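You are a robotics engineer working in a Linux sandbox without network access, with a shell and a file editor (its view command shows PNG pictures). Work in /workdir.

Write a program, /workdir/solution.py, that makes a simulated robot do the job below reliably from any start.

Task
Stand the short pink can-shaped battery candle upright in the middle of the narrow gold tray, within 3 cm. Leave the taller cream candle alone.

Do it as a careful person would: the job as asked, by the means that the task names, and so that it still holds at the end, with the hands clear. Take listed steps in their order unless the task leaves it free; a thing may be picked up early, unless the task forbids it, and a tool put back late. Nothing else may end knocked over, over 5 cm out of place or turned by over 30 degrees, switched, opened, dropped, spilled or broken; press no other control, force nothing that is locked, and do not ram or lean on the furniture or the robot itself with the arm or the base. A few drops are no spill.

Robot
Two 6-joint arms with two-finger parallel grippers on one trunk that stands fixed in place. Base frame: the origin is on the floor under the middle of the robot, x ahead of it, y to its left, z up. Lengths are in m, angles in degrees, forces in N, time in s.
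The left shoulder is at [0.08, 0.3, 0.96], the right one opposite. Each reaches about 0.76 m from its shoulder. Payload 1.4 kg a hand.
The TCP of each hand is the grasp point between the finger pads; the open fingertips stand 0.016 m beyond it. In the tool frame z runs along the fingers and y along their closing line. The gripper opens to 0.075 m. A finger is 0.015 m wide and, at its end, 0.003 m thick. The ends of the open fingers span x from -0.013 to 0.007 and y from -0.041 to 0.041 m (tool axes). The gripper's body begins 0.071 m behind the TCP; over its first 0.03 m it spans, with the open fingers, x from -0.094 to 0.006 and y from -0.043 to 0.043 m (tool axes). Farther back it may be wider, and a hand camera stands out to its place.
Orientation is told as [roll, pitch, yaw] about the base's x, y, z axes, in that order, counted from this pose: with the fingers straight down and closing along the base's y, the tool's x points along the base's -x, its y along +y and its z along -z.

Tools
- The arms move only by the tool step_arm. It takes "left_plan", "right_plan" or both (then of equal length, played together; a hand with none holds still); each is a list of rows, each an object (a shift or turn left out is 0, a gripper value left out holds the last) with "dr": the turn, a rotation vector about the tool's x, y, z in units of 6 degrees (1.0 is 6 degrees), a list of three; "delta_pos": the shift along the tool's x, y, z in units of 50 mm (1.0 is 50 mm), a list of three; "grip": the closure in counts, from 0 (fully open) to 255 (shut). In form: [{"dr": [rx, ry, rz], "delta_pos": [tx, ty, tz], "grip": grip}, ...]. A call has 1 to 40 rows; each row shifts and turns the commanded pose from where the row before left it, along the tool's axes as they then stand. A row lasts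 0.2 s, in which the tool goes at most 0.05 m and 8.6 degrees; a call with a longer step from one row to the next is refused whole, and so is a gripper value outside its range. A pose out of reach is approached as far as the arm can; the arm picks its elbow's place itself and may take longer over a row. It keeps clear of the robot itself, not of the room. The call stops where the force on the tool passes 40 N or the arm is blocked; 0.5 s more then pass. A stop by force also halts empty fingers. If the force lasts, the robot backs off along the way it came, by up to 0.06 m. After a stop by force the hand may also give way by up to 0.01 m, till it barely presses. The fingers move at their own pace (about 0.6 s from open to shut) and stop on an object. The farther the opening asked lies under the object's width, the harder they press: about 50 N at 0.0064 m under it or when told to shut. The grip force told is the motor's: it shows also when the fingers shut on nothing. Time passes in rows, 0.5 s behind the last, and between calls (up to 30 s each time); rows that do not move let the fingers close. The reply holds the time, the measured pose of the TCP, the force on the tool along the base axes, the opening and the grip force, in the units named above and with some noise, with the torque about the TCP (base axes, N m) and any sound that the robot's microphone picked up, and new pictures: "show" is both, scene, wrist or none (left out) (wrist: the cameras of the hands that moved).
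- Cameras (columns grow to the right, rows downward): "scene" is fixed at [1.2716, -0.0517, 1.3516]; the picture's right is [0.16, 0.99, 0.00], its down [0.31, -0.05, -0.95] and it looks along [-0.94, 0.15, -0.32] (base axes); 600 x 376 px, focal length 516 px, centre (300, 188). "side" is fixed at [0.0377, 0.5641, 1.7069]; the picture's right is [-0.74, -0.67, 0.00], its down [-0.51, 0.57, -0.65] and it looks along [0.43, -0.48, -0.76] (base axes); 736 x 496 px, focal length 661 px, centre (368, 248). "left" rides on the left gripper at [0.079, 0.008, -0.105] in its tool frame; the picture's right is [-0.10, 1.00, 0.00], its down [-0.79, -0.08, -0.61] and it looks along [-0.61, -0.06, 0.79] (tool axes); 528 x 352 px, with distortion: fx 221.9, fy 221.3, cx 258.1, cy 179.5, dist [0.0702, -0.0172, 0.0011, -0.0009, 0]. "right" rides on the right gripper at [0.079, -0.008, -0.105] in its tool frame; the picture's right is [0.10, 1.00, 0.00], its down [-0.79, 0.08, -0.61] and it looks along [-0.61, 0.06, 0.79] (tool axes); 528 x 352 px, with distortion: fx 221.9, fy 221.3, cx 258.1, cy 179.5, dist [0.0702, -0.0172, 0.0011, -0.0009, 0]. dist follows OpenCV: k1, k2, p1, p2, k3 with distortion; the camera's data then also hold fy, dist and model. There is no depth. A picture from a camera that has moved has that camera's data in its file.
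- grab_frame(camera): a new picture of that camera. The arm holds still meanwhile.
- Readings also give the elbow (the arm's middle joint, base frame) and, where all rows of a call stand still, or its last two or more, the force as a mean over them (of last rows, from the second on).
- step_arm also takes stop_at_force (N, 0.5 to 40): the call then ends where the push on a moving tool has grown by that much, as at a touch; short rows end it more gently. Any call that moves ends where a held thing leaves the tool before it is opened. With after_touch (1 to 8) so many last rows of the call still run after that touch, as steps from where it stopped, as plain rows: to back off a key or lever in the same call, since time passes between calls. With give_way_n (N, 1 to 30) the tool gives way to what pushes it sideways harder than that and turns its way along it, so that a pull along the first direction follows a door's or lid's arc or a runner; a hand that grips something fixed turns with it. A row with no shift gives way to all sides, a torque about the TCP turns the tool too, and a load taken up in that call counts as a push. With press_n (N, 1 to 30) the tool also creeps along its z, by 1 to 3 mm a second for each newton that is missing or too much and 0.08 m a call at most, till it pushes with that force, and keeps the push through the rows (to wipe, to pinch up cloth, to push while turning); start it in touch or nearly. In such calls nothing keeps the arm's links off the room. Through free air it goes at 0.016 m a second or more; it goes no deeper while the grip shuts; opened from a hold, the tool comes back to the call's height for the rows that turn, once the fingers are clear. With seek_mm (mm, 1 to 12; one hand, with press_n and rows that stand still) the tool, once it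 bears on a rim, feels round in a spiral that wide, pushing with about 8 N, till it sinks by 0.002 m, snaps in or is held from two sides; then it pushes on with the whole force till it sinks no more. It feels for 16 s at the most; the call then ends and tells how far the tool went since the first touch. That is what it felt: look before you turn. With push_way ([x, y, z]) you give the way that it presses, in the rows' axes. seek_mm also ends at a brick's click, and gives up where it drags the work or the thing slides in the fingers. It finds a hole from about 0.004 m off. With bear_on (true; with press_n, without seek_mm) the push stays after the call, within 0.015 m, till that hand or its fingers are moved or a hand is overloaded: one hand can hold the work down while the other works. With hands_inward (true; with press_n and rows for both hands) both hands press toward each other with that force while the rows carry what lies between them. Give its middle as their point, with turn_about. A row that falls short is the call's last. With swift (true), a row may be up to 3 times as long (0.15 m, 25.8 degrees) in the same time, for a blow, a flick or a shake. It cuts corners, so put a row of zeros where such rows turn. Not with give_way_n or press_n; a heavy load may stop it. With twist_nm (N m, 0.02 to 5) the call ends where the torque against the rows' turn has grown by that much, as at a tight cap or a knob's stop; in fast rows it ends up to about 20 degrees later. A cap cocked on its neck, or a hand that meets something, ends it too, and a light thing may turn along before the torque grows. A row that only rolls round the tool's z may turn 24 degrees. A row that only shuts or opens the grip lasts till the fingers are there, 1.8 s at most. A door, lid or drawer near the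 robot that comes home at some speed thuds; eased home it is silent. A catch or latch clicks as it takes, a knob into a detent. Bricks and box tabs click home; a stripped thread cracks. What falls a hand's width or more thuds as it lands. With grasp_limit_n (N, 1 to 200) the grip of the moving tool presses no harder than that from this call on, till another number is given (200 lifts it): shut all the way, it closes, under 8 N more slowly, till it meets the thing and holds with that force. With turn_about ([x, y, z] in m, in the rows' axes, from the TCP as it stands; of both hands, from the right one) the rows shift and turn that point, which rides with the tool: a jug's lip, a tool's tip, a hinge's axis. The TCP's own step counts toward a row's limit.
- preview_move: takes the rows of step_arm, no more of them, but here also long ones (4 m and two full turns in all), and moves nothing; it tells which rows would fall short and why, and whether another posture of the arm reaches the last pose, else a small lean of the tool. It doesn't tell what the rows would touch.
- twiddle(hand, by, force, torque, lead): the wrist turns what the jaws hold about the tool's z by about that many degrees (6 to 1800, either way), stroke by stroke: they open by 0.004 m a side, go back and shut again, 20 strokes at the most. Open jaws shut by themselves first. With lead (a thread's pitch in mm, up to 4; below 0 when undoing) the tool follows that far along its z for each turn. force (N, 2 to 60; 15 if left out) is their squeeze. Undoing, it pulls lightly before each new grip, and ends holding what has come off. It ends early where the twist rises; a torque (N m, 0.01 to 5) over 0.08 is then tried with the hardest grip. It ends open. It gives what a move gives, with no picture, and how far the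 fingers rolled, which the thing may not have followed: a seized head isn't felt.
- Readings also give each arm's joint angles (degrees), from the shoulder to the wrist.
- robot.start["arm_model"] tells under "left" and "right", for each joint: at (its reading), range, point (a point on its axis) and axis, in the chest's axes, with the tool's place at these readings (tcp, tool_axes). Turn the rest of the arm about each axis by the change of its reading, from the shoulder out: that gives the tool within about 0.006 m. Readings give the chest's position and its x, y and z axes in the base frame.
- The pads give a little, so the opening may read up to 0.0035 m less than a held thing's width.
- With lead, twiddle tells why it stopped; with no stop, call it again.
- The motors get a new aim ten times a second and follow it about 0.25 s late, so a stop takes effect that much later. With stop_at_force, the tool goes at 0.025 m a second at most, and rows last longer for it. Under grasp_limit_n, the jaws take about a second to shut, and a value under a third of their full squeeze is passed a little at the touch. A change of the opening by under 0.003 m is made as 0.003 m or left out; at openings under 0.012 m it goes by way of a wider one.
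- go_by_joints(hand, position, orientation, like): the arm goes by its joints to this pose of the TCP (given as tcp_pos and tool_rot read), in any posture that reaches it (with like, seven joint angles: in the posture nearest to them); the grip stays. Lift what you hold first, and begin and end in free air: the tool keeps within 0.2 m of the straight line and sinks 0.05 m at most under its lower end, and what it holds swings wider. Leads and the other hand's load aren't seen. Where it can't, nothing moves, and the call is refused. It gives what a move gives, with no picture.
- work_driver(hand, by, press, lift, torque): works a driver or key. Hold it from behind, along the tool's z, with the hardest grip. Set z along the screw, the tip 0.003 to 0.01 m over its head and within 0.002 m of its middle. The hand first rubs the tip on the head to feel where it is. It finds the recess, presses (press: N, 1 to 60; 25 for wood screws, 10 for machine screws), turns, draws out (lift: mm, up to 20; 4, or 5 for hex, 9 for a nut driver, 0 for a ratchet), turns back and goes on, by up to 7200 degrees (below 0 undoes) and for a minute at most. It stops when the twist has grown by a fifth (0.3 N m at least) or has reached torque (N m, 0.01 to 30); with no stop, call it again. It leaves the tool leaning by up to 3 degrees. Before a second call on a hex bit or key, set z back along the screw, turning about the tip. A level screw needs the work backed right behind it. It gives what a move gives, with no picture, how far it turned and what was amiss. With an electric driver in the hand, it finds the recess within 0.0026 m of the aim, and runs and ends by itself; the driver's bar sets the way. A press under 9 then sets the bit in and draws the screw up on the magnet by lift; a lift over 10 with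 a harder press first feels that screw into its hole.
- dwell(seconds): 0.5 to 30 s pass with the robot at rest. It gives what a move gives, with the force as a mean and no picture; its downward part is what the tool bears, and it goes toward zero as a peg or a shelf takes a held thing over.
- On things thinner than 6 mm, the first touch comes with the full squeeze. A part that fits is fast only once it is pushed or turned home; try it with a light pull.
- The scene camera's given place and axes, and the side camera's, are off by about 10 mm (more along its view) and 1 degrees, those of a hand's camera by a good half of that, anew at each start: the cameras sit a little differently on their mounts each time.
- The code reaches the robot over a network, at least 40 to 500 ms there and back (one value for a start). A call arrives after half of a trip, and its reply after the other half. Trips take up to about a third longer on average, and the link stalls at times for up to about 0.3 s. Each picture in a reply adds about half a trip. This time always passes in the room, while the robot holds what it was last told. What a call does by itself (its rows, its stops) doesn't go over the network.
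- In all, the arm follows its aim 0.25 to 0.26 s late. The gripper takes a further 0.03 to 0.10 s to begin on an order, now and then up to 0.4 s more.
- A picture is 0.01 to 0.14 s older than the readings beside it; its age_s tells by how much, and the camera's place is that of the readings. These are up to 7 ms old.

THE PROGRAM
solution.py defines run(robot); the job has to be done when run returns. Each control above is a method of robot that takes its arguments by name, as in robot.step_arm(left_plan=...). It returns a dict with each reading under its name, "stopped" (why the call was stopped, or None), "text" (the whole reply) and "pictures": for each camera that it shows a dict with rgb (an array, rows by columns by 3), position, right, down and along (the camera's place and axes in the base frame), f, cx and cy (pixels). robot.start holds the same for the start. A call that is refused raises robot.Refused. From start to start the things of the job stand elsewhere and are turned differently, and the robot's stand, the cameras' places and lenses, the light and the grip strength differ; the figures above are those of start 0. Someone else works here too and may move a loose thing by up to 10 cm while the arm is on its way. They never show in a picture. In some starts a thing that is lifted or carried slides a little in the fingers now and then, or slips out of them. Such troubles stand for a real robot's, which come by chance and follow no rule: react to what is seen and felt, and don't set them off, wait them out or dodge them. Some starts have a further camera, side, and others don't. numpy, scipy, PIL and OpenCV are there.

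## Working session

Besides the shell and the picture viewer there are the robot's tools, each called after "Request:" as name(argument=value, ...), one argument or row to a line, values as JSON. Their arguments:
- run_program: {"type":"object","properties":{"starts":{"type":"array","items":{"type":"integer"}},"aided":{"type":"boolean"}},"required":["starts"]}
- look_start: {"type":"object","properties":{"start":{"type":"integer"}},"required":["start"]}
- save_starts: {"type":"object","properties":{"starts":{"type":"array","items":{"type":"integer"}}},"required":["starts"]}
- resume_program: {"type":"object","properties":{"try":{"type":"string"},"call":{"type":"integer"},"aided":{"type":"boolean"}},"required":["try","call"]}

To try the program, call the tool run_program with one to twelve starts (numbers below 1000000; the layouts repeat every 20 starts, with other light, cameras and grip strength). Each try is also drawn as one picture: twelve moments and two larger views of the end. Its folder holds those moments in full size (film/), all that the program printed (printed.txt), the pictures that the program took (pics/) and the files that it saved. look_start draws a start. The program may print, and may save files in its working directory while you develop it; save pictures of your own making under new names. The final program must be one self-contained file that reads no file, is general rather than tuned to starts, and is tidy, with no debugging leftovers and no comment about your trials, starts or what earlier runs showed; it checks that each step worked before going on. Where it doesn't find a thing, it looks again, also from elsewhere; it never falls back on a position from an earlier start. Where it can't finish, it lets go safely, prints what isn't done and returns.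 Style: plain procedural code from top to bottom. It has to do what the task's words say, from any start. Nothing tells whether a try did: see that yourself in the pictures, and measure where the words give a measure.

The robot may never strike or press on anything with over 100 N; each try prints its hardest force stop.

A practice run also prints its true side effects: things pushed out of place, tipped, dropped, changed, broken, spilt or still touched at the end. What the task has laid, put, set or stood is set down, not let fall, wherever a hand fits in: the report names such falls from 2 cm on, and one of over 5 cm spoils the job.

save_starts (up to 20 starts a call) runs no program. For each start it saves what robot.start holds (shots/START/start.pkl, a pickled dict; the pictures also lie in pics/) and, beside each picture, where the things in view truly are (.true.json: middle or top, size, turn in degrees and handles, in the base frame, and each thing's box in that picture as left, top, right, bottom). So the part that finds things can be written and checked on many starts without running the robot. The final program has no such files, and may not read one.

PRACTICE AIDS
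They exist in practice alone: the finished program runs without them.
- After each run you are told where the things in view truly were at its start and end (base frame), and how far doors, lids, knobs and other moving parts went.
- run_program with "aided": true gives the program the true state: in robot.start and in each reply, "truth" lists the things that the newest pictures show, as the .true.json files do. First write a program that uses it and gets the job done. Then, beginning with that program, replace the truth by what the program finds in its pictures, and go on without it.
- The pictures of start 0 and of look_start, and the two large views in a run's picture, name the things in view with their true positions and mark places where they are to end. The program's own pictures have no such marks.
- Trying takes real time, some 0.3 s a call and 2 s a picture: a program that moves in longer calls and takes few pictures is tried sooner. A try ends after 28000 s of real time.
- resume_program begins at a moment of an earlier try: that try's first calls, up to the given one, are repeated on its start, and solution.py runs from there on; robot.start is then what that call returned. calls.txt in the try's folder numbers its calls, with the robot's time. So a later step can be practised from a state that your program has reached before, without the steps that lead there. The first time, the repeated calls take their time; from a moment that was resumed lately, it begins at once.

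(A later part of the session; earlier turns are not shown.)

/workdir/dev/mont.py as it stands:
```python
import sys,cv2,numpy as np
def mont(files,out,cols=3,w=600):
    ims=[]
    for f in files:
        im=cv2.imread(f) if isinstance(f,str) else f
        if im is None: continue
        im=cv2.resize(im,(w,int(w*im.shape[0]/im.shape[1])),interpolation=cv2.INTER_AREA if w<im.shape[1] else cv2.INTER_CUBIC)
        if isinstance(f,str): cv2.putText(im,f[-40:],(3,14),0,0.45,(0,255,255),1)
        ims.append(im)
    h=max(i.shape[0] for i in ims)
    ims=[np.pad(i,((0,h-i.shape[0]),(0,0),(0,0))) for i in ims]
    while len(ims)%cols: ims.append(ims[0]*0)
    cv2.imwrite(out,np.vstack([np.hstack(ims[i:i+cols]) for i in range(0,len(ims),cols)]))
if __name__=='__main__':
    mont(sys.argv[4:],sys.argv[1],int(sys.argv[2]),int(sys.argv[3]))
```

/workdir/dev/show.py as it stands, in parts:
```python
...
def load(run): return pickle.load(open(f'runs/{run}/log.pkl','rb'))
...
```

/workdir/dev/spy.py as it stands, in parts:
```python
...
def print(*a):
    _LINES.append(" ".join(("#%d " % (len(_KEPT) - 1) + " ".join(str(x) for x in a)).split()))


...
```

```bash
cd /workdir && cat dev/spy.py dev/show.py dev/build.sh; ls runs runs/006_start16; cat runs/006_start16/debug.txt
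```

```text
import pickle as _pickle, traceback as _tb
np.set_printoptions(precision=1, suppress=True, linewidth=250)
_KEPT, _TRUE, _LAST = [], {}, {}


def true_places():
    return dict(_TRUE)


def _note_truth(r):
    for t in r.get("truth") or []:
        if t["name"] == "battery candle":
            k = "pink" if max(t["size"]) < 0.13 else "cream"
        elif t["name"] == "gold candle tray":
            k = "tray"
        else:
            continue
        _TRUE[k] = np.array([*t["centre"][:2], t["centre"][2] - t["size"][2] / 2, 0, 0, np.radians(t["yaw"]) * (k == "tray")])
        if k == "pink":
            _TRUE["tilt"] = t["tilt"]


def keep(tag, view, kind, fit, cam):
    _KEPT.append(dict(cam=_pickle.loads(_pickle.dumps(cam)), tag=tag, kind=kind, fit=_pickle.loads(_pickle.dumps(fit)), true=true_places(), picture=view["_picture"], clear=view["clear"] > 0.5,
                      view={k: view[k] for k in ("position", "axes", "pivot", "counter_colour", "hand") if k in view}, reading=_LAST.get("r")))


_make_view = make_view


def make_view(picture, *a, **k):
    return dict(_make_view(picture, *a, **k), _picture=picture)


class _Spy:
    def __init__(self, robot):
        self.robot, self.start, self.Refused = robot, robot.start, robot.Refused
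        _note_truth(robot.start)

    def __getattr__(self, name):
        def call(**kw):
            r = getattr(self.robot, name)(**kw)
            _note_truth(r)
            if "left_tcp_pos" in r:
                _LAST["r"] = {k: v for k, v in r.items() if k not in ("pictures", "truth", "text")}
            return r
        return call


_run = run
_print = print
_LINES = []


def print(*a):
    _LINES.append(" ".join(("#%d " % (len(_KEPT) - 1) + " ".join(str(x) for x in a)).split()))


def run(robot):
    try:
        _run(_Spy(robot))
    except Exception:
        _LINES.append(_tb.format_exc())
        raise
    finally:
        _pickle.dump(_KEPT, open("log.pkl", "wb"))
        open("debug.txt", "w").write("\n".join(_LINES) + "\n")
        _print(_LINES[-1][-200:] if _LINES else "")
import sys,pickle,importlib;sys.path.insert(0,'dev')
import numpy as np,see as S,viz,cv2
from mont import mont
def load(run): return pickle.load(open(f'runs/{run}/log.pkl','rb'))
def view_of(e):
    v=S.make_view(e['picture'],e['view']['counter_colour'],e['view']['pivot']);v.update(e['view'])
    v['clear']=e['clear'].astype(np.float32)
    for k in S.SHAPES:v[k]=v[k]*v['clear']
    return v
def pic(e,i,k=1):
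    v=view_of(e)
    im=viz.draw(S,v,e['kind'],e['fit']['state'],None,k) if e['fit'] else np.ascontiguousarray(e['picture']['rgb'][...,::-1])
    if 'hand' in v: im=np.ascontiguousarray(im[::-1,::-1])
    cv2.putText(im,f"{i} {e['tag']} {e['kind']}",(3,14),0,.5,(0,255,255),1);return im
if __name__=='__main__':
    L=load(sys.argv[1])
    if len(sys.argv)==2: print(' '.join(f"{i}:{e['tag']}/{e['kind']}" for i,e in enumerate(L)))
    else: mont([pic(L[int(i)],i) for i in sys.argv[2:]],'dev/a.png',3,528)
cd /workdir; cat dev/see.py dev/act.py dev/spy.py > solution.py; python3 -c "import solution"
runs:
002_start0
003_start14
004_start0
004_start14
005_start14
006_start1
006_start14
006_start15
006_start16
006_start2
006_start4

runs/006_start16:
calls.txt
debug.txt
film
film.png
log.pkl
pics
printed.txt
solution.py
#3 pink [4.8 3.9] support 3.33 {3: 1.9, 2: 1.8, 1: 1.9, 0: 1.9}
#7 tray [3.9 2.9] support 3.16 {3: 1.9, 2: 1.7, 1: 1.9, 0: 1.9}
#11 cream [17.8 15.5] support 0.69 {2: 1.8}
#11 PLAN right [544. -40. 920.] lean 40 cost 0.2 pull 0.03 cream 0.042 [-20. 0.]
#12 in 0 [ 0.4 -10.6 -0.6] E [-3.4 -0.9 1.9] m0.96 v1.00 u0.6 est-true [4.4 1.3 0.2] q3 46 F [-8 -4 -8]
#13 in 1 [-1.7 1.5 3. ] E [-3.3 -0.7 2.6] m0.88 v1.00 u0.3 est-true [4.3 1.9 0.2] q3 76 F [4 2 2]
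#14 in 2 [ 4.4 1.1 -8.3] E [-3.1 -0.6 2.4] m0.91 v1.00 u0.8 est-true [4.3 1.8 0.2] q3 77 F [-2 -1 0]
#15 in 2 [-1.6 -0.8 -3.1] E [-3.1 -0.5 2. ] m0.91 v1.00 u0.3 est-true [4. 1.5 0.2] q3 77 F [-2 0 1]
#16 in 3 [-0.6 0.2 4. ] E [-3.1 -0.9 1.7] m0.94 v1.00 u0.7 est-true [4. 1.3 0.2] q3 71 F [-7 -1 -2]
#17 in 4 [ 0.4 -0.8 0.5] E [-3.2 -1.1 2.2] m0.79 v1.00 u0.4 est-true [4.2 1.6 0.2] q3 65 F [-7 -1 -2]
#18 in 5 [-2.4 -1.2 0.2] E [-3.1 -1.4 2. ] m0.84 v1.00 u1.1 est-true [3.9 1.5 0.2] q3 54 F [-6 -1 -2]
#19 go0 grip 61.1 h0.96 foot [-387.3 11.1 30.6] true [-387. 9.3 30. ] 3 unseen q3 43 F [-8 -2 -6]
#20 go1 grip 61.4 h0.90 foot [-340.8 24.1 18.7] true [-341.3 23.2 17. ] 1 unseen q3 58 F [8 2 0]
#20 !! 54.6 stopped in row 6 (right hand): the held thing left the tool; the commanded pose is now the measured one []
#24 pink [9.3 5.5] support 3.23 {3: 1.9, 2: 1.8, 1: 1.8, 0: 1.9}
#28 tray [2.3 4.1] support 3.23 {3: 1.9, 2: 1.7, 1: 2.0, 0: 1.9}
#32 cream [18.5 16.1] support 0.63 {2: 1.7}
#32 PLAN left tray lean 63 cost 2.2 pull 0.03 cream 0.146 [0. 0.]
#33 in 0 [-3.5 -5.2 -6.4] E [ 1.7 -0.7 0.3] m0.89 v0.37 u0.5 est-true [ 1.8 7.2 -0. ] q3 61 F [-4 4 -4]
#34 lost pink m0.41 v0.82 u2.8
#38 pink [7.2 6.3] support 3.03 {3: 1.9, 2: 1.7, 1: 1.9, 0: 1.7}
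#42 tray [-0.8 4.5] support 3.26 {3: 1.9, 2: 1.7, 1: 2.0, 0: 1.9}
#46 cream [17.7 18.7] support 0.66 {2: 1.7}
#46 PLAN right [540. -40. 920.] lean 40 cost 0.2 pull 0.03 cream 0.044 [-20. 0.]
#47 in 0 [ 6.1 -12.6 -3.7] E [-3.2 -1.1 3.2] m0.96 v1.00 u0.6 est-true [8.2 3.2 0.1] q3 47 F [-5 -2 -4]
#48 in 1 [-5.2 1.6 -0.5] E [-3.3 0. 3.5] m0.88 v1.00 u0.5 est-true [7. 3.2 0. ] q3 76 F [2 1 2]
#49 in 2 [ 3.2 -1. -6.2] E [-3.1 -0. 3. ] m0.94 v1.00 u0.8 est-true [7. 3. 0.] q3 78 F [-2 1 1]
#50 in 3 [-0.9 -1.2 3.4] E [-3.1 -0.5 2.4] m0.92 v1.00 u0.8 est-true [6.9 2.6 0. ] q3 72 F [-4 0 -2]
#51 in 4 [-0.2 -0.6 -0.2] E [-3.2 -1. 2.6] m0.86 v1.00 u0.7 est-true [7.2 2.8 0. ] q3 68 F [-1 0 1]
#52 in 5 [-0.7 0.4 1.2] E [-3.3 -1.4 2.4] m0.88 v1.00 u1.1 est-true [6.9 2.6 0. ] q3 59 F [-6 -1 -3]
#53 go0 grip 60.2 h0.94 foot [-386. 19.8 28.8] true [-384.2 25.3 29. ] 2 unseen q3 50 F [-6 -2 -5]
#54 go1 grip 60.4 h0.89 foot [-339. 30.5 21.2] true [-338.1 38.1 20. ] 0 unseen q3 63 F [5 1 0]
#56 go1 grip 60.4 h0.93 foot [-293. 56.3 32.9] true [-290. 56.5 28. ] 1 m0.96 v0.47 u0.7 q3 65 F [ 5 1 -1]
#58 go1 grip 92.8 h0.70 foot [-249.8 63.4 6.9] true [-243.6 62.8 1. ] 1 m0.95 v0.94 u0.8 q3 66 F [-3 -2 -4]
#59 dn grip 93.2 h0.72 foot [-248.9 61.1 6.4] true [-242.7 60.7 0. ] 1 m0.95 v0.94 u0.8 q3 66 F [3 1 1]
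#60 dn grip 93.2 h0.70 foot [-248.1 59. 6.5] true [-242.8 59.7 1. ] 1 m0.95 v0.94 u0.8 q3 68 F [5 2 3]
#64 pink [7. 5.1] support 3.24 {3: 1.9, 2: 1.8, 1: 1.9, 0: 1.8}
#68 tray [-0.3 2.7] support 3.23 {3: 1.9, 2: 1.7, 1: 2.0, 0: 1.9}
#72 cream [16.8 16.9] support 0.77 {2: 1.8, 0: 0.9}
#72 PLAN left tray lean 50 cost 0.0 pull 0.03 cream 0.206 [0. 0.]
#73 in 0 [-2.4 -5.7 -6.3] E [ 1.8 -0.8 0.7] m0.94 v0.68 u0.6 est-true [ 0.5 4.8 -0.1] q3 55 F [-4 3 -5]
#74 in 1 [-7.9 -0.2 -7.7] E [1.9 0. 0.4] m0.88 v1.00 u0.6 est-true [-0.7 4.6 -0.1] q3 80 F [ 1 -1 1]
#75 in 2 [ 5.8 -0.8 9.3] E [ 1.8 -0.8 0.6] m1.00 v1.00 u0.8 est-true [-0.1 4.6 -0.1] q3 80 F [-3 4 -1]
#76 in 2 [-3. -0.3 -2.1] E [ 1.7 -1. 1.1] m0.96 v1.00 u0.3 est-true [ 0.1 4.7 -0.1] q3 77 F [-4 4 -2]
#77 in 3 [ 0.5 -1.2 -0.5] E [ 1.8 -1.3 0.8] m0.97 v1.00 u0.6 est-true [ 0.1 4.4 -0.1] q3 69 F [-4 4 -2]
#78 in 4 [-0.6 -0. 0.8] E [ 1.7 -1.4 0.9] m0.97 v1.00 u0.3 est-true [ 0.1 4.4 -0.1] q3 64 F [-6 5 -2]
#79 in 5 [1. 0.2 0.1] E [ 1.7 -1.4 0.4] m0.90 v1.00 u0.2 est-true [ 0.1 4.4 -0.1] q3 51 F [-9 7 -4]
#80 go0 grip 60.9 h0.90 foot [-231.8 62.4 24.6] true [-234.7 63.8 24. ] 3 unseen q3 41 F [-8 6 -6]
#82 go1 grip 60.7 h0.90 foot [-183.1 79. 23.3] true [-184.9 71.7 20. ] 1 m0.97 v0.22 u1.0 q3 67 F [ 0 0 -3]
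#84 go1 grip 60.4 h0.97 foot [-138.5 69.1 30.8] true [-139. 66.6 29. ] 1 m0.99 v0.26 u0.7 q3 77 F [ 2 -2 -2]
#86 go1 grip 61.1 h0.90 foot [-117.3 65.4 31.2] true [-116.1 63.8 29. ] 1 m0.96 v0.22 u0.2 q3 82 F [ 3 -2 -1]
#88 go1 grip 61.1 h0.89 foot [-97.2 61.1 32.1] true [-96.3 60.3 31. ] 1 m0.95 v0.22 u0.1 q3 82 F [ 5 -3 0]
#90 go1 grip 60.5 h0.91 foot [-77.5 56.7 34.9] true [-76.6 55.6 34. ] 1 m0.98 v0.22 u0.1 q3 83 F [ 5 -2 -1]
#92 go1 grip 60.7 h0.89 foot [-54.9 56. 30.2] true [-55.8 53.7 30. ] 1 m0.95 v0.22 u0.4 q3 85 F [ 5 -2 -1]
#94 go1 grip 66.4 h0.87 foot [-32.1 54.1 26.7] true [-34. 51.8 26. ] 1 m0.86 v0.31 u0.6 q3 87 F [ 5 -2 -1]
#96 go1 grip 66.8 h0.90 foot [-11.8 52. 26.4] true [-11.2 48. 25. ] 1 m0.94 v0.43 u0.9 q3 86 F [ 0 0 -5]
#98 go1 grip 66.5 h0.84 foot [ 8.1 46.3 38.5] true [ 9.5 43.4 37. ] 0 m0.94 v0.53 u0.3 q3 86 F [ 3 0 -1]
#100 go2 grip 66.5 h0.88 foot [ 5.8 24.6 40.1] true [ 6.9 23.5 39. ] 1 m0.95 v0.45 u0.4 q3 81 F [-5 0 -4]
#102 go2 grip 66.6 h0.87 foot [ 0.2 2.6 32.6] true [ 1.1 0.9 31. ] 0 m0.90 v0.40 u0.3 q3 72 F [-5 1 -4]
#104 dn grip 66.6 h0.83 foot [ 0.4 1.8 27.9] true [-0. -0. 27.] 1 m0.91 v0.43 u0.2 q3 72 F [-1 0 -1]
#106 dn grip 66.6 h0.82 foot [-0.4 -1.6 22. ] true [-0.3 -4. 21. ] 0 m0.90 v0.45 u0.2 q3 73 F [ 0 -1 0]
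#108 dn grip 66.3 h0.81 foot [ 0.4 -0.2 9.9] true [-0.2 -3. 9. ] 1 m0.87 v0.52 u0.5 q3 75 F [ 1 0 -1]
#110 dn grip 66.6 h0.71 foot [ 0.2 -1.2 5.3] true [-0.2 -3. 4. ] 1 m0.85 v0.53 u0.6 q3 76 F [2 0 0]
#112 dn grip 66.2 h0.75 foot [-1.1 -5.3 5.5] true [-0.5 -6. 4. ] 1 m0.80 v0.51 u0.3 q3 77 F [ 4 -1 2]
#114 verify [-0.7 -3.5 1.6] tilt 1.2 m0.73 m0.99 v0.44 u0.4
#114 Done: the pink candle stands in the middle of the gold tray.
```

```bash
cd /workdir && cat runs/006_start16/printed.txt; ls runs/006_start16/film runs/006_start16/pics | head -120; sed -n 25,70p runs/006_start16/calls.txt | cut -c1-260
```

```text
#114 Done: the pink candle stands in the middle of the gold tray.
runs/006_start16/film:
00_0s.png
01_20s.png
02_34s.png
03_53s.png
04_71s.png
05_86s.png
06_105s.png
07_123s.png
08_145s.png
09_170s.png
10_200s.png
11_230s.png

runs/006_start16/pics:
000_left.json
000_left.png
000_right.json
000_right.png
000_scene.json
000_scene.png
000_side.json
000_side.png
012_left.json
012_left.png
016_right.json
016_right.png
019_scene.json
019_scene.png
020_side.json
020_side.png
024_right.json
024_right.png
026_right.json
026_right.png
029_right.json
029_right.png
031_right.json
031_right.png
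033_right.json
033_right.png
035_right.json
035_right.png
038_right.json
038_right.png
041_right.json
041_right.png
044_right.json
044_right.png
054_left.json
054_left.png
058_right.json
058_right.png
061_scene.json
061_scene.png
062_side.json
062_side.png
066_left.json
066_left.png
068_left.json
068_left.png
078_left.json
078_left.png
082_right.json
082_right.png
084_scene.json
084_scene.png
085_side.json
085_side.png
089_right.json
089_right.png
091_right.json
091_right.png
094_right.json
094_right.png
096_right.json
096_right.png
098_right.json
098_right.png
100_right.json
100_right.png
104_right.json
104_right.png
106_right.json
106_right.png
108_right.json
108_right.png
110_right.json
110_right.png
113_right.json
113_right.png
115_right.json
115_right.png
123_left.json
123_left.png
127_right.json
127_right.png
129_scene.json
129_scene.png
130_side.json
130_side.png
134_left.json
134_left.png
136_left.json
136_left.png
138_left.json
138_left.png
140_left.json
140_left.png
142_left.json
142_left.png
144_left.json
144_left.png
147_left.json
147_left.png
150_left.json
150_left.png
152_left.json
152_left.png
154_left.json
25 42.5 s grab_frame
26 44.0 s step_arm
27 44.1 s grab_frame
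28 45.4 s step_arm
29 45.5 s grab_frame
30 47.4 s step_arm
31 47.5 s grab_frame
32 49.0 s step_arm
33 50.7 s step_arm
34 50.8 s grab_frame
35 52.7 s step_arm
36 52.8 s grab_frame
37 54.6 s step_arm
38 56.2 s step_arm
39 58.4 s step_arm
40 60.2 s step_arm
41 62.0 s step_arm
42 65.0 s step_arm
43 68.0 s step_arm
44 68.1 s grab_frame
45 71.2 s step_arm
46 74.3 s step_arm
47 74.4 s grab_frame
48 77.5 s step_arm
49 77.5 s grab_frame
50 77.8 s grab_frame
51 86.0 s step_arm
52 89.0 s step_arm
53 89.1 s grab_frame
54 90.9 s step_arm
55 91.0 s grab_frame
56 92.5 s step_arm
57 94.7 s step_arm
58 96.5 s step_arm
59 98.9 s step_arm
60 101.9 s step_arm
61 104.9 s step_arm
62 105.0 s grab_frame
63 108.2 s step_arm
64 111.2 s step_arm
65 111.3 s grab_frame
66 114.4 s step_arm
67 114.5 s grab_frame
68 114.7 s grab_frame
69 122.5 s step_arm
70 124.8 s step_arm
```

View /workdir/runs/006_start16/film.png

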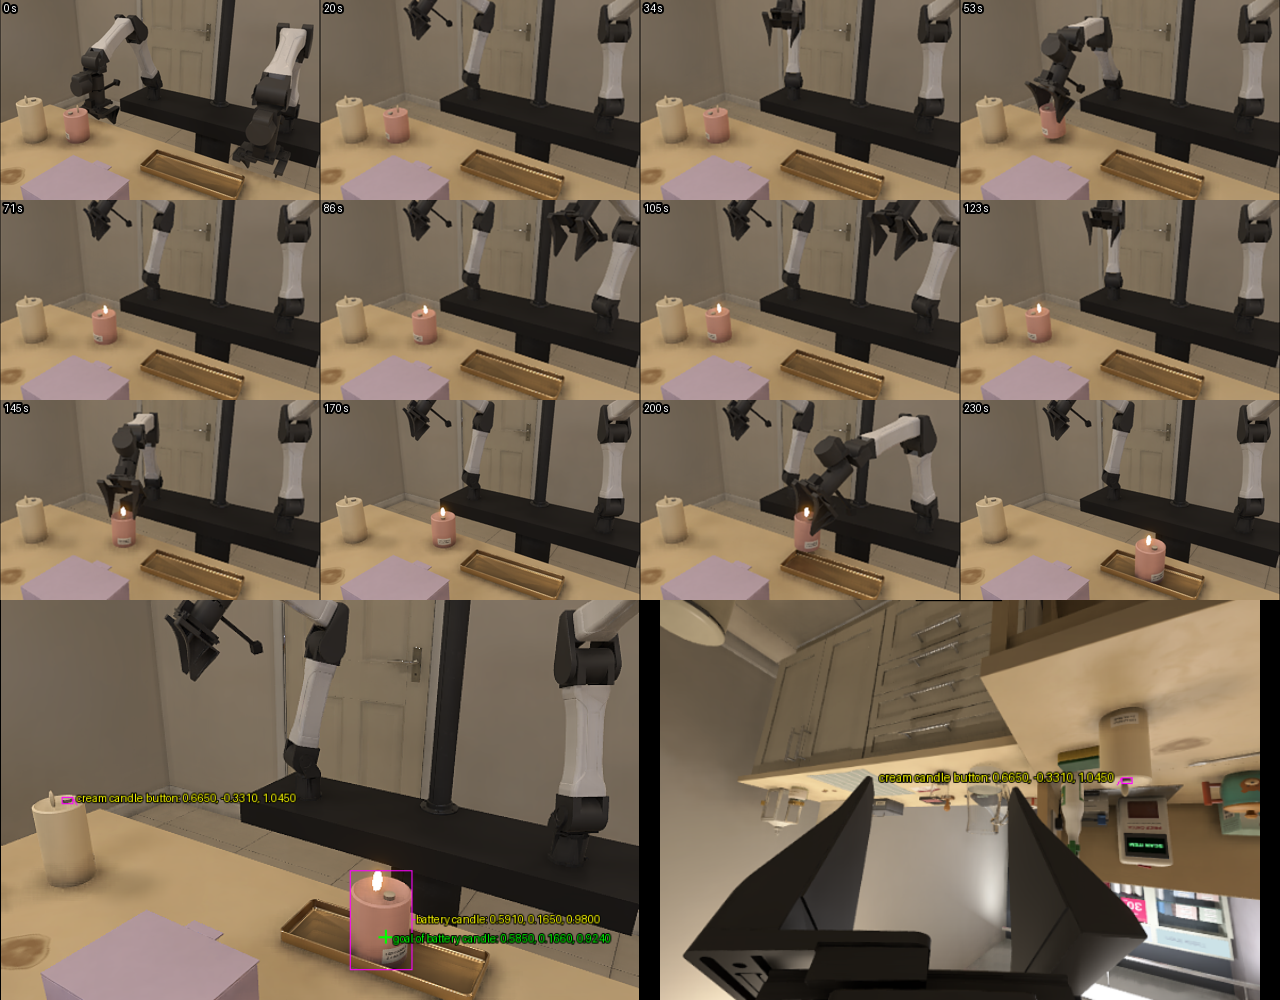

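```bash
cd /workdir && cat > solution.py <<'EOF'
import numpy as np
def show(r):
    print(r.get("time"), r.get("stopped"), {k: r[k] for k in r if k.startswith("right_") and k[6:] in ("tcp_pos","tool_rot","grip_width","finger_force","wrist_force")})
    for t in r.get("truth") or []:
        if "pink" in t["name"] or (t["name"]=="battery candle" and max(t["size"])<0.13): print("   ", t)
def run(robot):
    show(robot.start); print(robot.start["text"])
    for c in ("right","scene","side"):
        show(robot.grab_frame(camera=c))
    show(robot.step_arm(right_plan=[{"grip":0},{},{}], show="both"))
EOF
```

```text
(no output)
```

Request:
resume_program(
  try="006_start16",
  call=37,
  aided=true,
)

```text
start 16: the program ran to its end; ended at 57 s after 4 calls; force stops 0; side effects: led pink button was changed; picture: runs/007_start16/film.png
truly, at the start (base frame, m): battery candle middle [0.606, -0.219, 0.976], turned 64.0 degrees; candle tray top [0.585, 0.166, 0.924], turned -86.0 degrees; gold candle tray middle [0.585, 0.166, 0.929], turned -86.0 degrees; pink candle button middle [0.619, -0.226, 1.01], slid to -0.0 (shut 0.0, open 0.002); battery candle middle [0.68, -0.331, 0.993], turned -90.0 degrees; cream candle button middle [0.665, -0.331, 1.045], slid to -0.0 (shut 0.0, open 0.002); sponge middle [0.82, -0.4, 0.936]
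truly, at the end (base frame, m): battery candle middle [0.564, -0.137, 0.976], turned 91.0 degrees; candle tray top [0.585, 0.166, 0.924], turned -86.0 degrees; pink candle button middle [0.579, -0.137, 1.01], slid to -0.0 (shut 0.0, open 0.002); cream candle button middle [0.665, -0.331, 1.045], slid to -0.0 (shut 0.0, open 0.002); battery candle middle [0.68, -0.331, 0.993], turned -90.0 degrees; gold candle tray middle [0.585, 0.166, 0.929], turned -86.0 degrees; purple gift box lid middle [0.849, 0.07, 1.036], turned to 0.1 degrees (shut 0.0, open 115.0); gift box middle [0.855, 0.07, 0.977], turned -90.0 degrees; china spoon middle [0.93, -0.12, 0.924], turned -70.0 degrees; sponge middle [0.82, -0.4, 0.936]
truly, parts that move: pink candle button slides from 0 (shut) to 2 (open) mm: -0 at the start, -0 to -0 on the way, -0 at the end; cream candle button slides from 0 (shut) to 2 (open) mm: -0 at the start, -0 to -0 on the way, -0 at the end; purple gift box lid turns from 0 (shut) to 115 (open) degrees: 0.1 at the start, 0.1 to 0.1 on the way, 0.1 at the end
now': -0.0, 'shut_open': [0.0, 0.002]}
time: 54.6
left_tcp_pos: [0.2745, 0.4468, 1.1804]
left_tool_rot: [-0.3, -40.0, 34.7]
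left_wrist_force: [-0.9, -0.6, -1.0]
left_torque: [-0.01, 0.02, -0.01]
left_grip_width: 0.0751
left_finger_force: 0.1
left_joint angles: [-34.6, -13.5, 0.0, 73.0, 80.5, 89.8, 0.1]
left_elbow: [0.0259, 0.2759, 1.2172]
right_tcp_pos: [0.573, -0.1272, 1.0321]
right_tool_rot: [4.9, -44.5, 4.2]
right_wrist_force: [1.2, 0.0, -0.2]
right_torque: [-0.06, 0.01, 0.05]
right_grip_width: 0.0
right_finger_force: 38.1
right_joint angles: [19.5, 31.1, 0.0, 61.8, 42.8, 95.8, 10.9]
right_elbow: [0.2069, -0.2479, 1.1859]
right joints allow a turn about the tool's z of: [110.0, -130.0]
chest position: [-0.0001, -0.0, 0.9601]
chest axes: [[1.0, 0.0, 0.0], [0.0, 1.0, 0.0], [0.0, 0.0, 1.0]]
heard: click
stopped in row 6 (right hand): the held thing left the tool; the commanded pose is now the measured one
None None {}
    {'name': 'battery candle', 'centre': [0.564, -0.137, 0.976], 'size': [0.072, 0.072, 0.112], 'yaw': 92.0, 'tilt': 0, 'foot_top_z': [0.92, 1.032]}
    {'name': 'pink candle button', 'centre': [0.579, -0.136, 1.01], 'handles': [[0.579, -0.136, 1.013]], 'moves': 'slides', 'axis': [0.0, 0.0, -1.0], 'now': -0.0, 'shut_open': [0.0, 0.002]}
None None {}
    {'name': 'battery candle', 'centre': [0.564, -0.137, 0.976], 'size': [0.072, 0.072, 0.112], 'yaw': 92.0, 'tilt': 0, 'foot_top_z': [0.92, 1.032]}
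    {'name': 'pink candle button', 'centre': [0.579, -0.136, 1.01], 'handles': [[0.579, -0.136, 1.013]], 'moves': 'slides', 'axis': [0.0, 0.0, -1.0], 'now': -0.0, 'shut_open': [0.0, 0.002]}
None None {}
    {'name': 'battery candle', 'centre': [0.564, -0.137, 0.976], 'size': [0.072, 0.072, 0.112], 'yaw': 92.0, 'tilt': 0, 'foot_top_z': [0.92, 1.032]}
    {'name': 'pink candle button', 'centre': [0.579, -0.136, 1.01], 'handles': [[0.579, -0.136, 1.013]], 'moves': 'slides', 'axis': [0.0, 0.0, -1.0], 'now': -0.0, 'shut_open': [0.0, 0.002]}
56.9 None {'right_tcp_pos': [0.5733, -0.1277, 1.0321], 'right_tool_rot': [4.9, -44.5, 4.2], 'right_wrist_force': [0.7, 0.1, -0.3], 'right_grip_width': 0.0751, 'right_finger_force': 0.1}
    {'name': 'battery candle', 'centre': [0.564, -0.137, 0.976], 'size': [0.072, 0.072, 0.112], 'yaw': 91.0, 'tilt': 0, 'foot_top_z': [0.92, 1.032]}
    {'name': 'pink candle button', 'centre': [0.579, -0.137, 1.01], 'handles': [[0.579, -0.137, 1.013]], 'moves': 'slides', 'axis': [0.0, 0.0, -1.0], 'now': -0.0, 'shut_open': [0.0, 0.002]}
```

```bash
cd /workdir && head -c 1500 runs/007_start16/printed.txt; ls runs/007_start16/pics | tail -22; python3 dev/mont.py dev/a.png 2 736 runs/006_start16/pics/044_right.png $(ls runs/007_start16/pics/*.png | tail -6 | head -3); python3 - <<'EOF'
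import pickle
L=pickle.load(open('runs/006_start16/log.pkl','rb'))
for i in (18,19,20,56,57,58):
    r=L[i]['reading'];print(i,{k:v for k,v in r.items() if k.startswith('right') or k=='time'}, L[i]['true']['pink'])
EOF
```

```text
54.6 stopped in row 6 (right hand): the held thing left the tool; the commanded pose is now the measured one {'right_tcp_pos': [0.573, -0.1272, 1.0321], 'right_tool_rot': [4.9, -44.5, 4.2], 'right_wrist_force': [1.2, 0.0, -0.2], 'right_grip_width': 0.0, 'right_finger_force': 38.1}
    {'name': 'battery candle', 'centre': [0.564, -0.137, 0.976], 'size': [0.072, 0.072, 0.112], 'yaw': 92.0, 'tilt': 0, 'foot_top_z': [0.92, 1.032]}
    {'name': 'pink candle button', 'centre': [0.579, -0.136, 1.01], 'handles': [[0.579, -0.136, 1.013]], 'moves': 'slides', 'axis': [0.0, 0.0, -1.0], 'now': -0.0, 'shut_open': [0.0, 0.002]}
time: 54.6
left_tcp_pos: [0.2745, 0.4468, 1.1804]
left_tool_rot: [-0.3, -40.0, 34.7]
left_wrist_force: [-0.9, -0.6, -1.0]
left_torque: [-0.01, 0.02, -0.01]
left_grip_width: 0.0751
left_finger_force: 0.1
left_joint angles: [-34.6, -13.5, 0.0, 73.0, 80.5, 89.8, 0.1]
left_elbow: [0.0259, 0.2759, 1.2172]
right_tcp_pos: [0.573, -0.1272, 1.0321]
right_tool_rot: [4.9, -44.5, 4.2]
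right_wrist_force: [1.2, 0.0, -0.2]
right_torque: [-0.06, 0.01, 0.05]
right_grip_width: 0.0
right_finger_force: 38.1
right_joint angles: [19.5, 31.1, 0.0, 61.8, 42.8, 95.8, 10.9]
right_elbow: [0.2069, -0.2479, 1.1859]
right joints allow a turn about the tool's z of: [110.0, -130.0]
chest position: [-0.0001, -0.0, 0.9601]
chest axes: [[1.0, 0.0, 0.0], [0.0, 1.0, 0.0], [0.0, 0.0, 1.0]]
heard: click
stopped in row 6 (right hand): the held thing left the tool; the commanded pose is now the measured one047_right.json
047_right.png
048_scene.json
048_scene.png
049_side.json
049_side.png
050_right.json
050_right.png
050_scene.json
050_scene.png
18 {'time': 47.4, 'right_tcp_pos': [0.6116, -0.2206, 0.9867], 'right_tool_rot': [4.0, -39.7, -15.6], 'right_wrist_force': [-6.4, -1.3, -1.8], 'right_torque': [0.0, -0.07, -0.07], 'right_grip_width': 0.0751, 'right_finger_force': 0.1, 'right_joint angles': [10.3, 40.7, 0.0, 53.9, 47.3, 102.5, 20.1], 'right_elbow': [0.249, -0.2651, 1.16], "right joints allow a turn about the tool's z of": [100.0, -140.0]} [ 0.606 -0.219  0.92   0.     0.     0.   ]
19 {'time': 50.7, 'right_tcp_pos': [0.5984, -0.2212, 1.0173], 'right_tool_rot': [2.8, -37.6, -14.6], 'right_wrist_force': [-8.1, -2.1, -5.9], 'right_torque': [-0.03, -0.05, 0.01], 'right_grip_width': 0.0709, 'right_finger_force': 53.7, 'right_joint angles': [10.5, 42.3, 0.0, 42.8, 59.0, 102.4, 20.2], 'right_elbow': [0.2541, -0.2639, 1.155], "right joints allow a turn about the tool's z of": [100.0, -140.0]} [ 0.593 -0.221  0.95   0.     0.     0.   ]
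20 {'time': 52.7, 'right_tcp_pos': [0.5825, -0.1752, 1.0057], 'right_tool_rot': [3.8, -39.2, -6.1], 'right_wrist_force': [7.7, 2.4, 0.3], 'right_torque': [0.02, 0.06, -0.05], 'right_grip_width': 0.0709, 'right_finger_force': 53.8, 'right_joint angles': [15.1, 35.3, 0.0, 58.3, 48.0, 99.5, 16.4], 'right_elbow': [0.2269, -0.255, 1.176], "right joints allow a turn about the tool's z of": [100.0, -130.0]} [ 0.577 -0.176  0.937  0.     0.     0.   ]
56 {'time': 141.4, 'right_tcp_pos': [0.5585, -0.1261, 1.016], 'right_tool_rot': [4.6, -41.4, 4.7], 'right_wrist_force': [4.7, 1.1, -0.8], 'right_torque': [0.02, 0.01, -0.08], 'right_grip_width': 0.0706, 'right_finger_force': 54.6, 'right_joint angles': [20.0, 30.0, 0.0, 65.4, 43.2, 95.6, 11.5], 'right_elbow': [0.2029, -0.2478, 1.1891], "right joints allow a turn about the tool's z of": [110.0, -130.0]} [ 0.556 -0.128  0.948  0.     0.     0.   ]
57 {'time': 143.6, 'right_tcp_pos': [0.5454, -0.0796, 1.0221], 'right_tool_rot': [5.2, -43.1, 15.1], 'right_wrist_force': [-3.4, -1.9, -3.9], 'right_torque': [0.01, -0.03, -0.08], 'right_grip_width': 0.0702, 'right_finger_force': 53.8, 'right_joint angles': [24.2, 29.6, 0.0, 65.7, 41.4, 91.1, 6.7], 'right_elbow': [0.1972, -0.238, 1.1901], "right joints allow a turn about the tool's z of": [110.0, -120.0]} [ 0.543 -0.082  0.921  0.     0.     0.   ]
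58 {'time': 143.6, 'right_tcp_pos': [0.5454, -0.0796, 1.0221], 'right_tool_rot': [5.2, -43.1, 15.1], 'right_wrist_force': [-3.4, -1.9, -3.9], 'right_torque': [0.01, -0.03, -0.08], 'right_grip_width': 0.0702, 'right_finger_force': 53.8, 'right_joint angles': [24.2, 29.6, 0.0, 65.7, 41.4, 91.1, 6.7], 'right_elbow': [0.1972, -0.238, 1.1901], "right joints allow a turn about the tool's z of": [110.0, -120.0]} [ 0.543 -0.082  0.921  0.     0.     0.   ]
```

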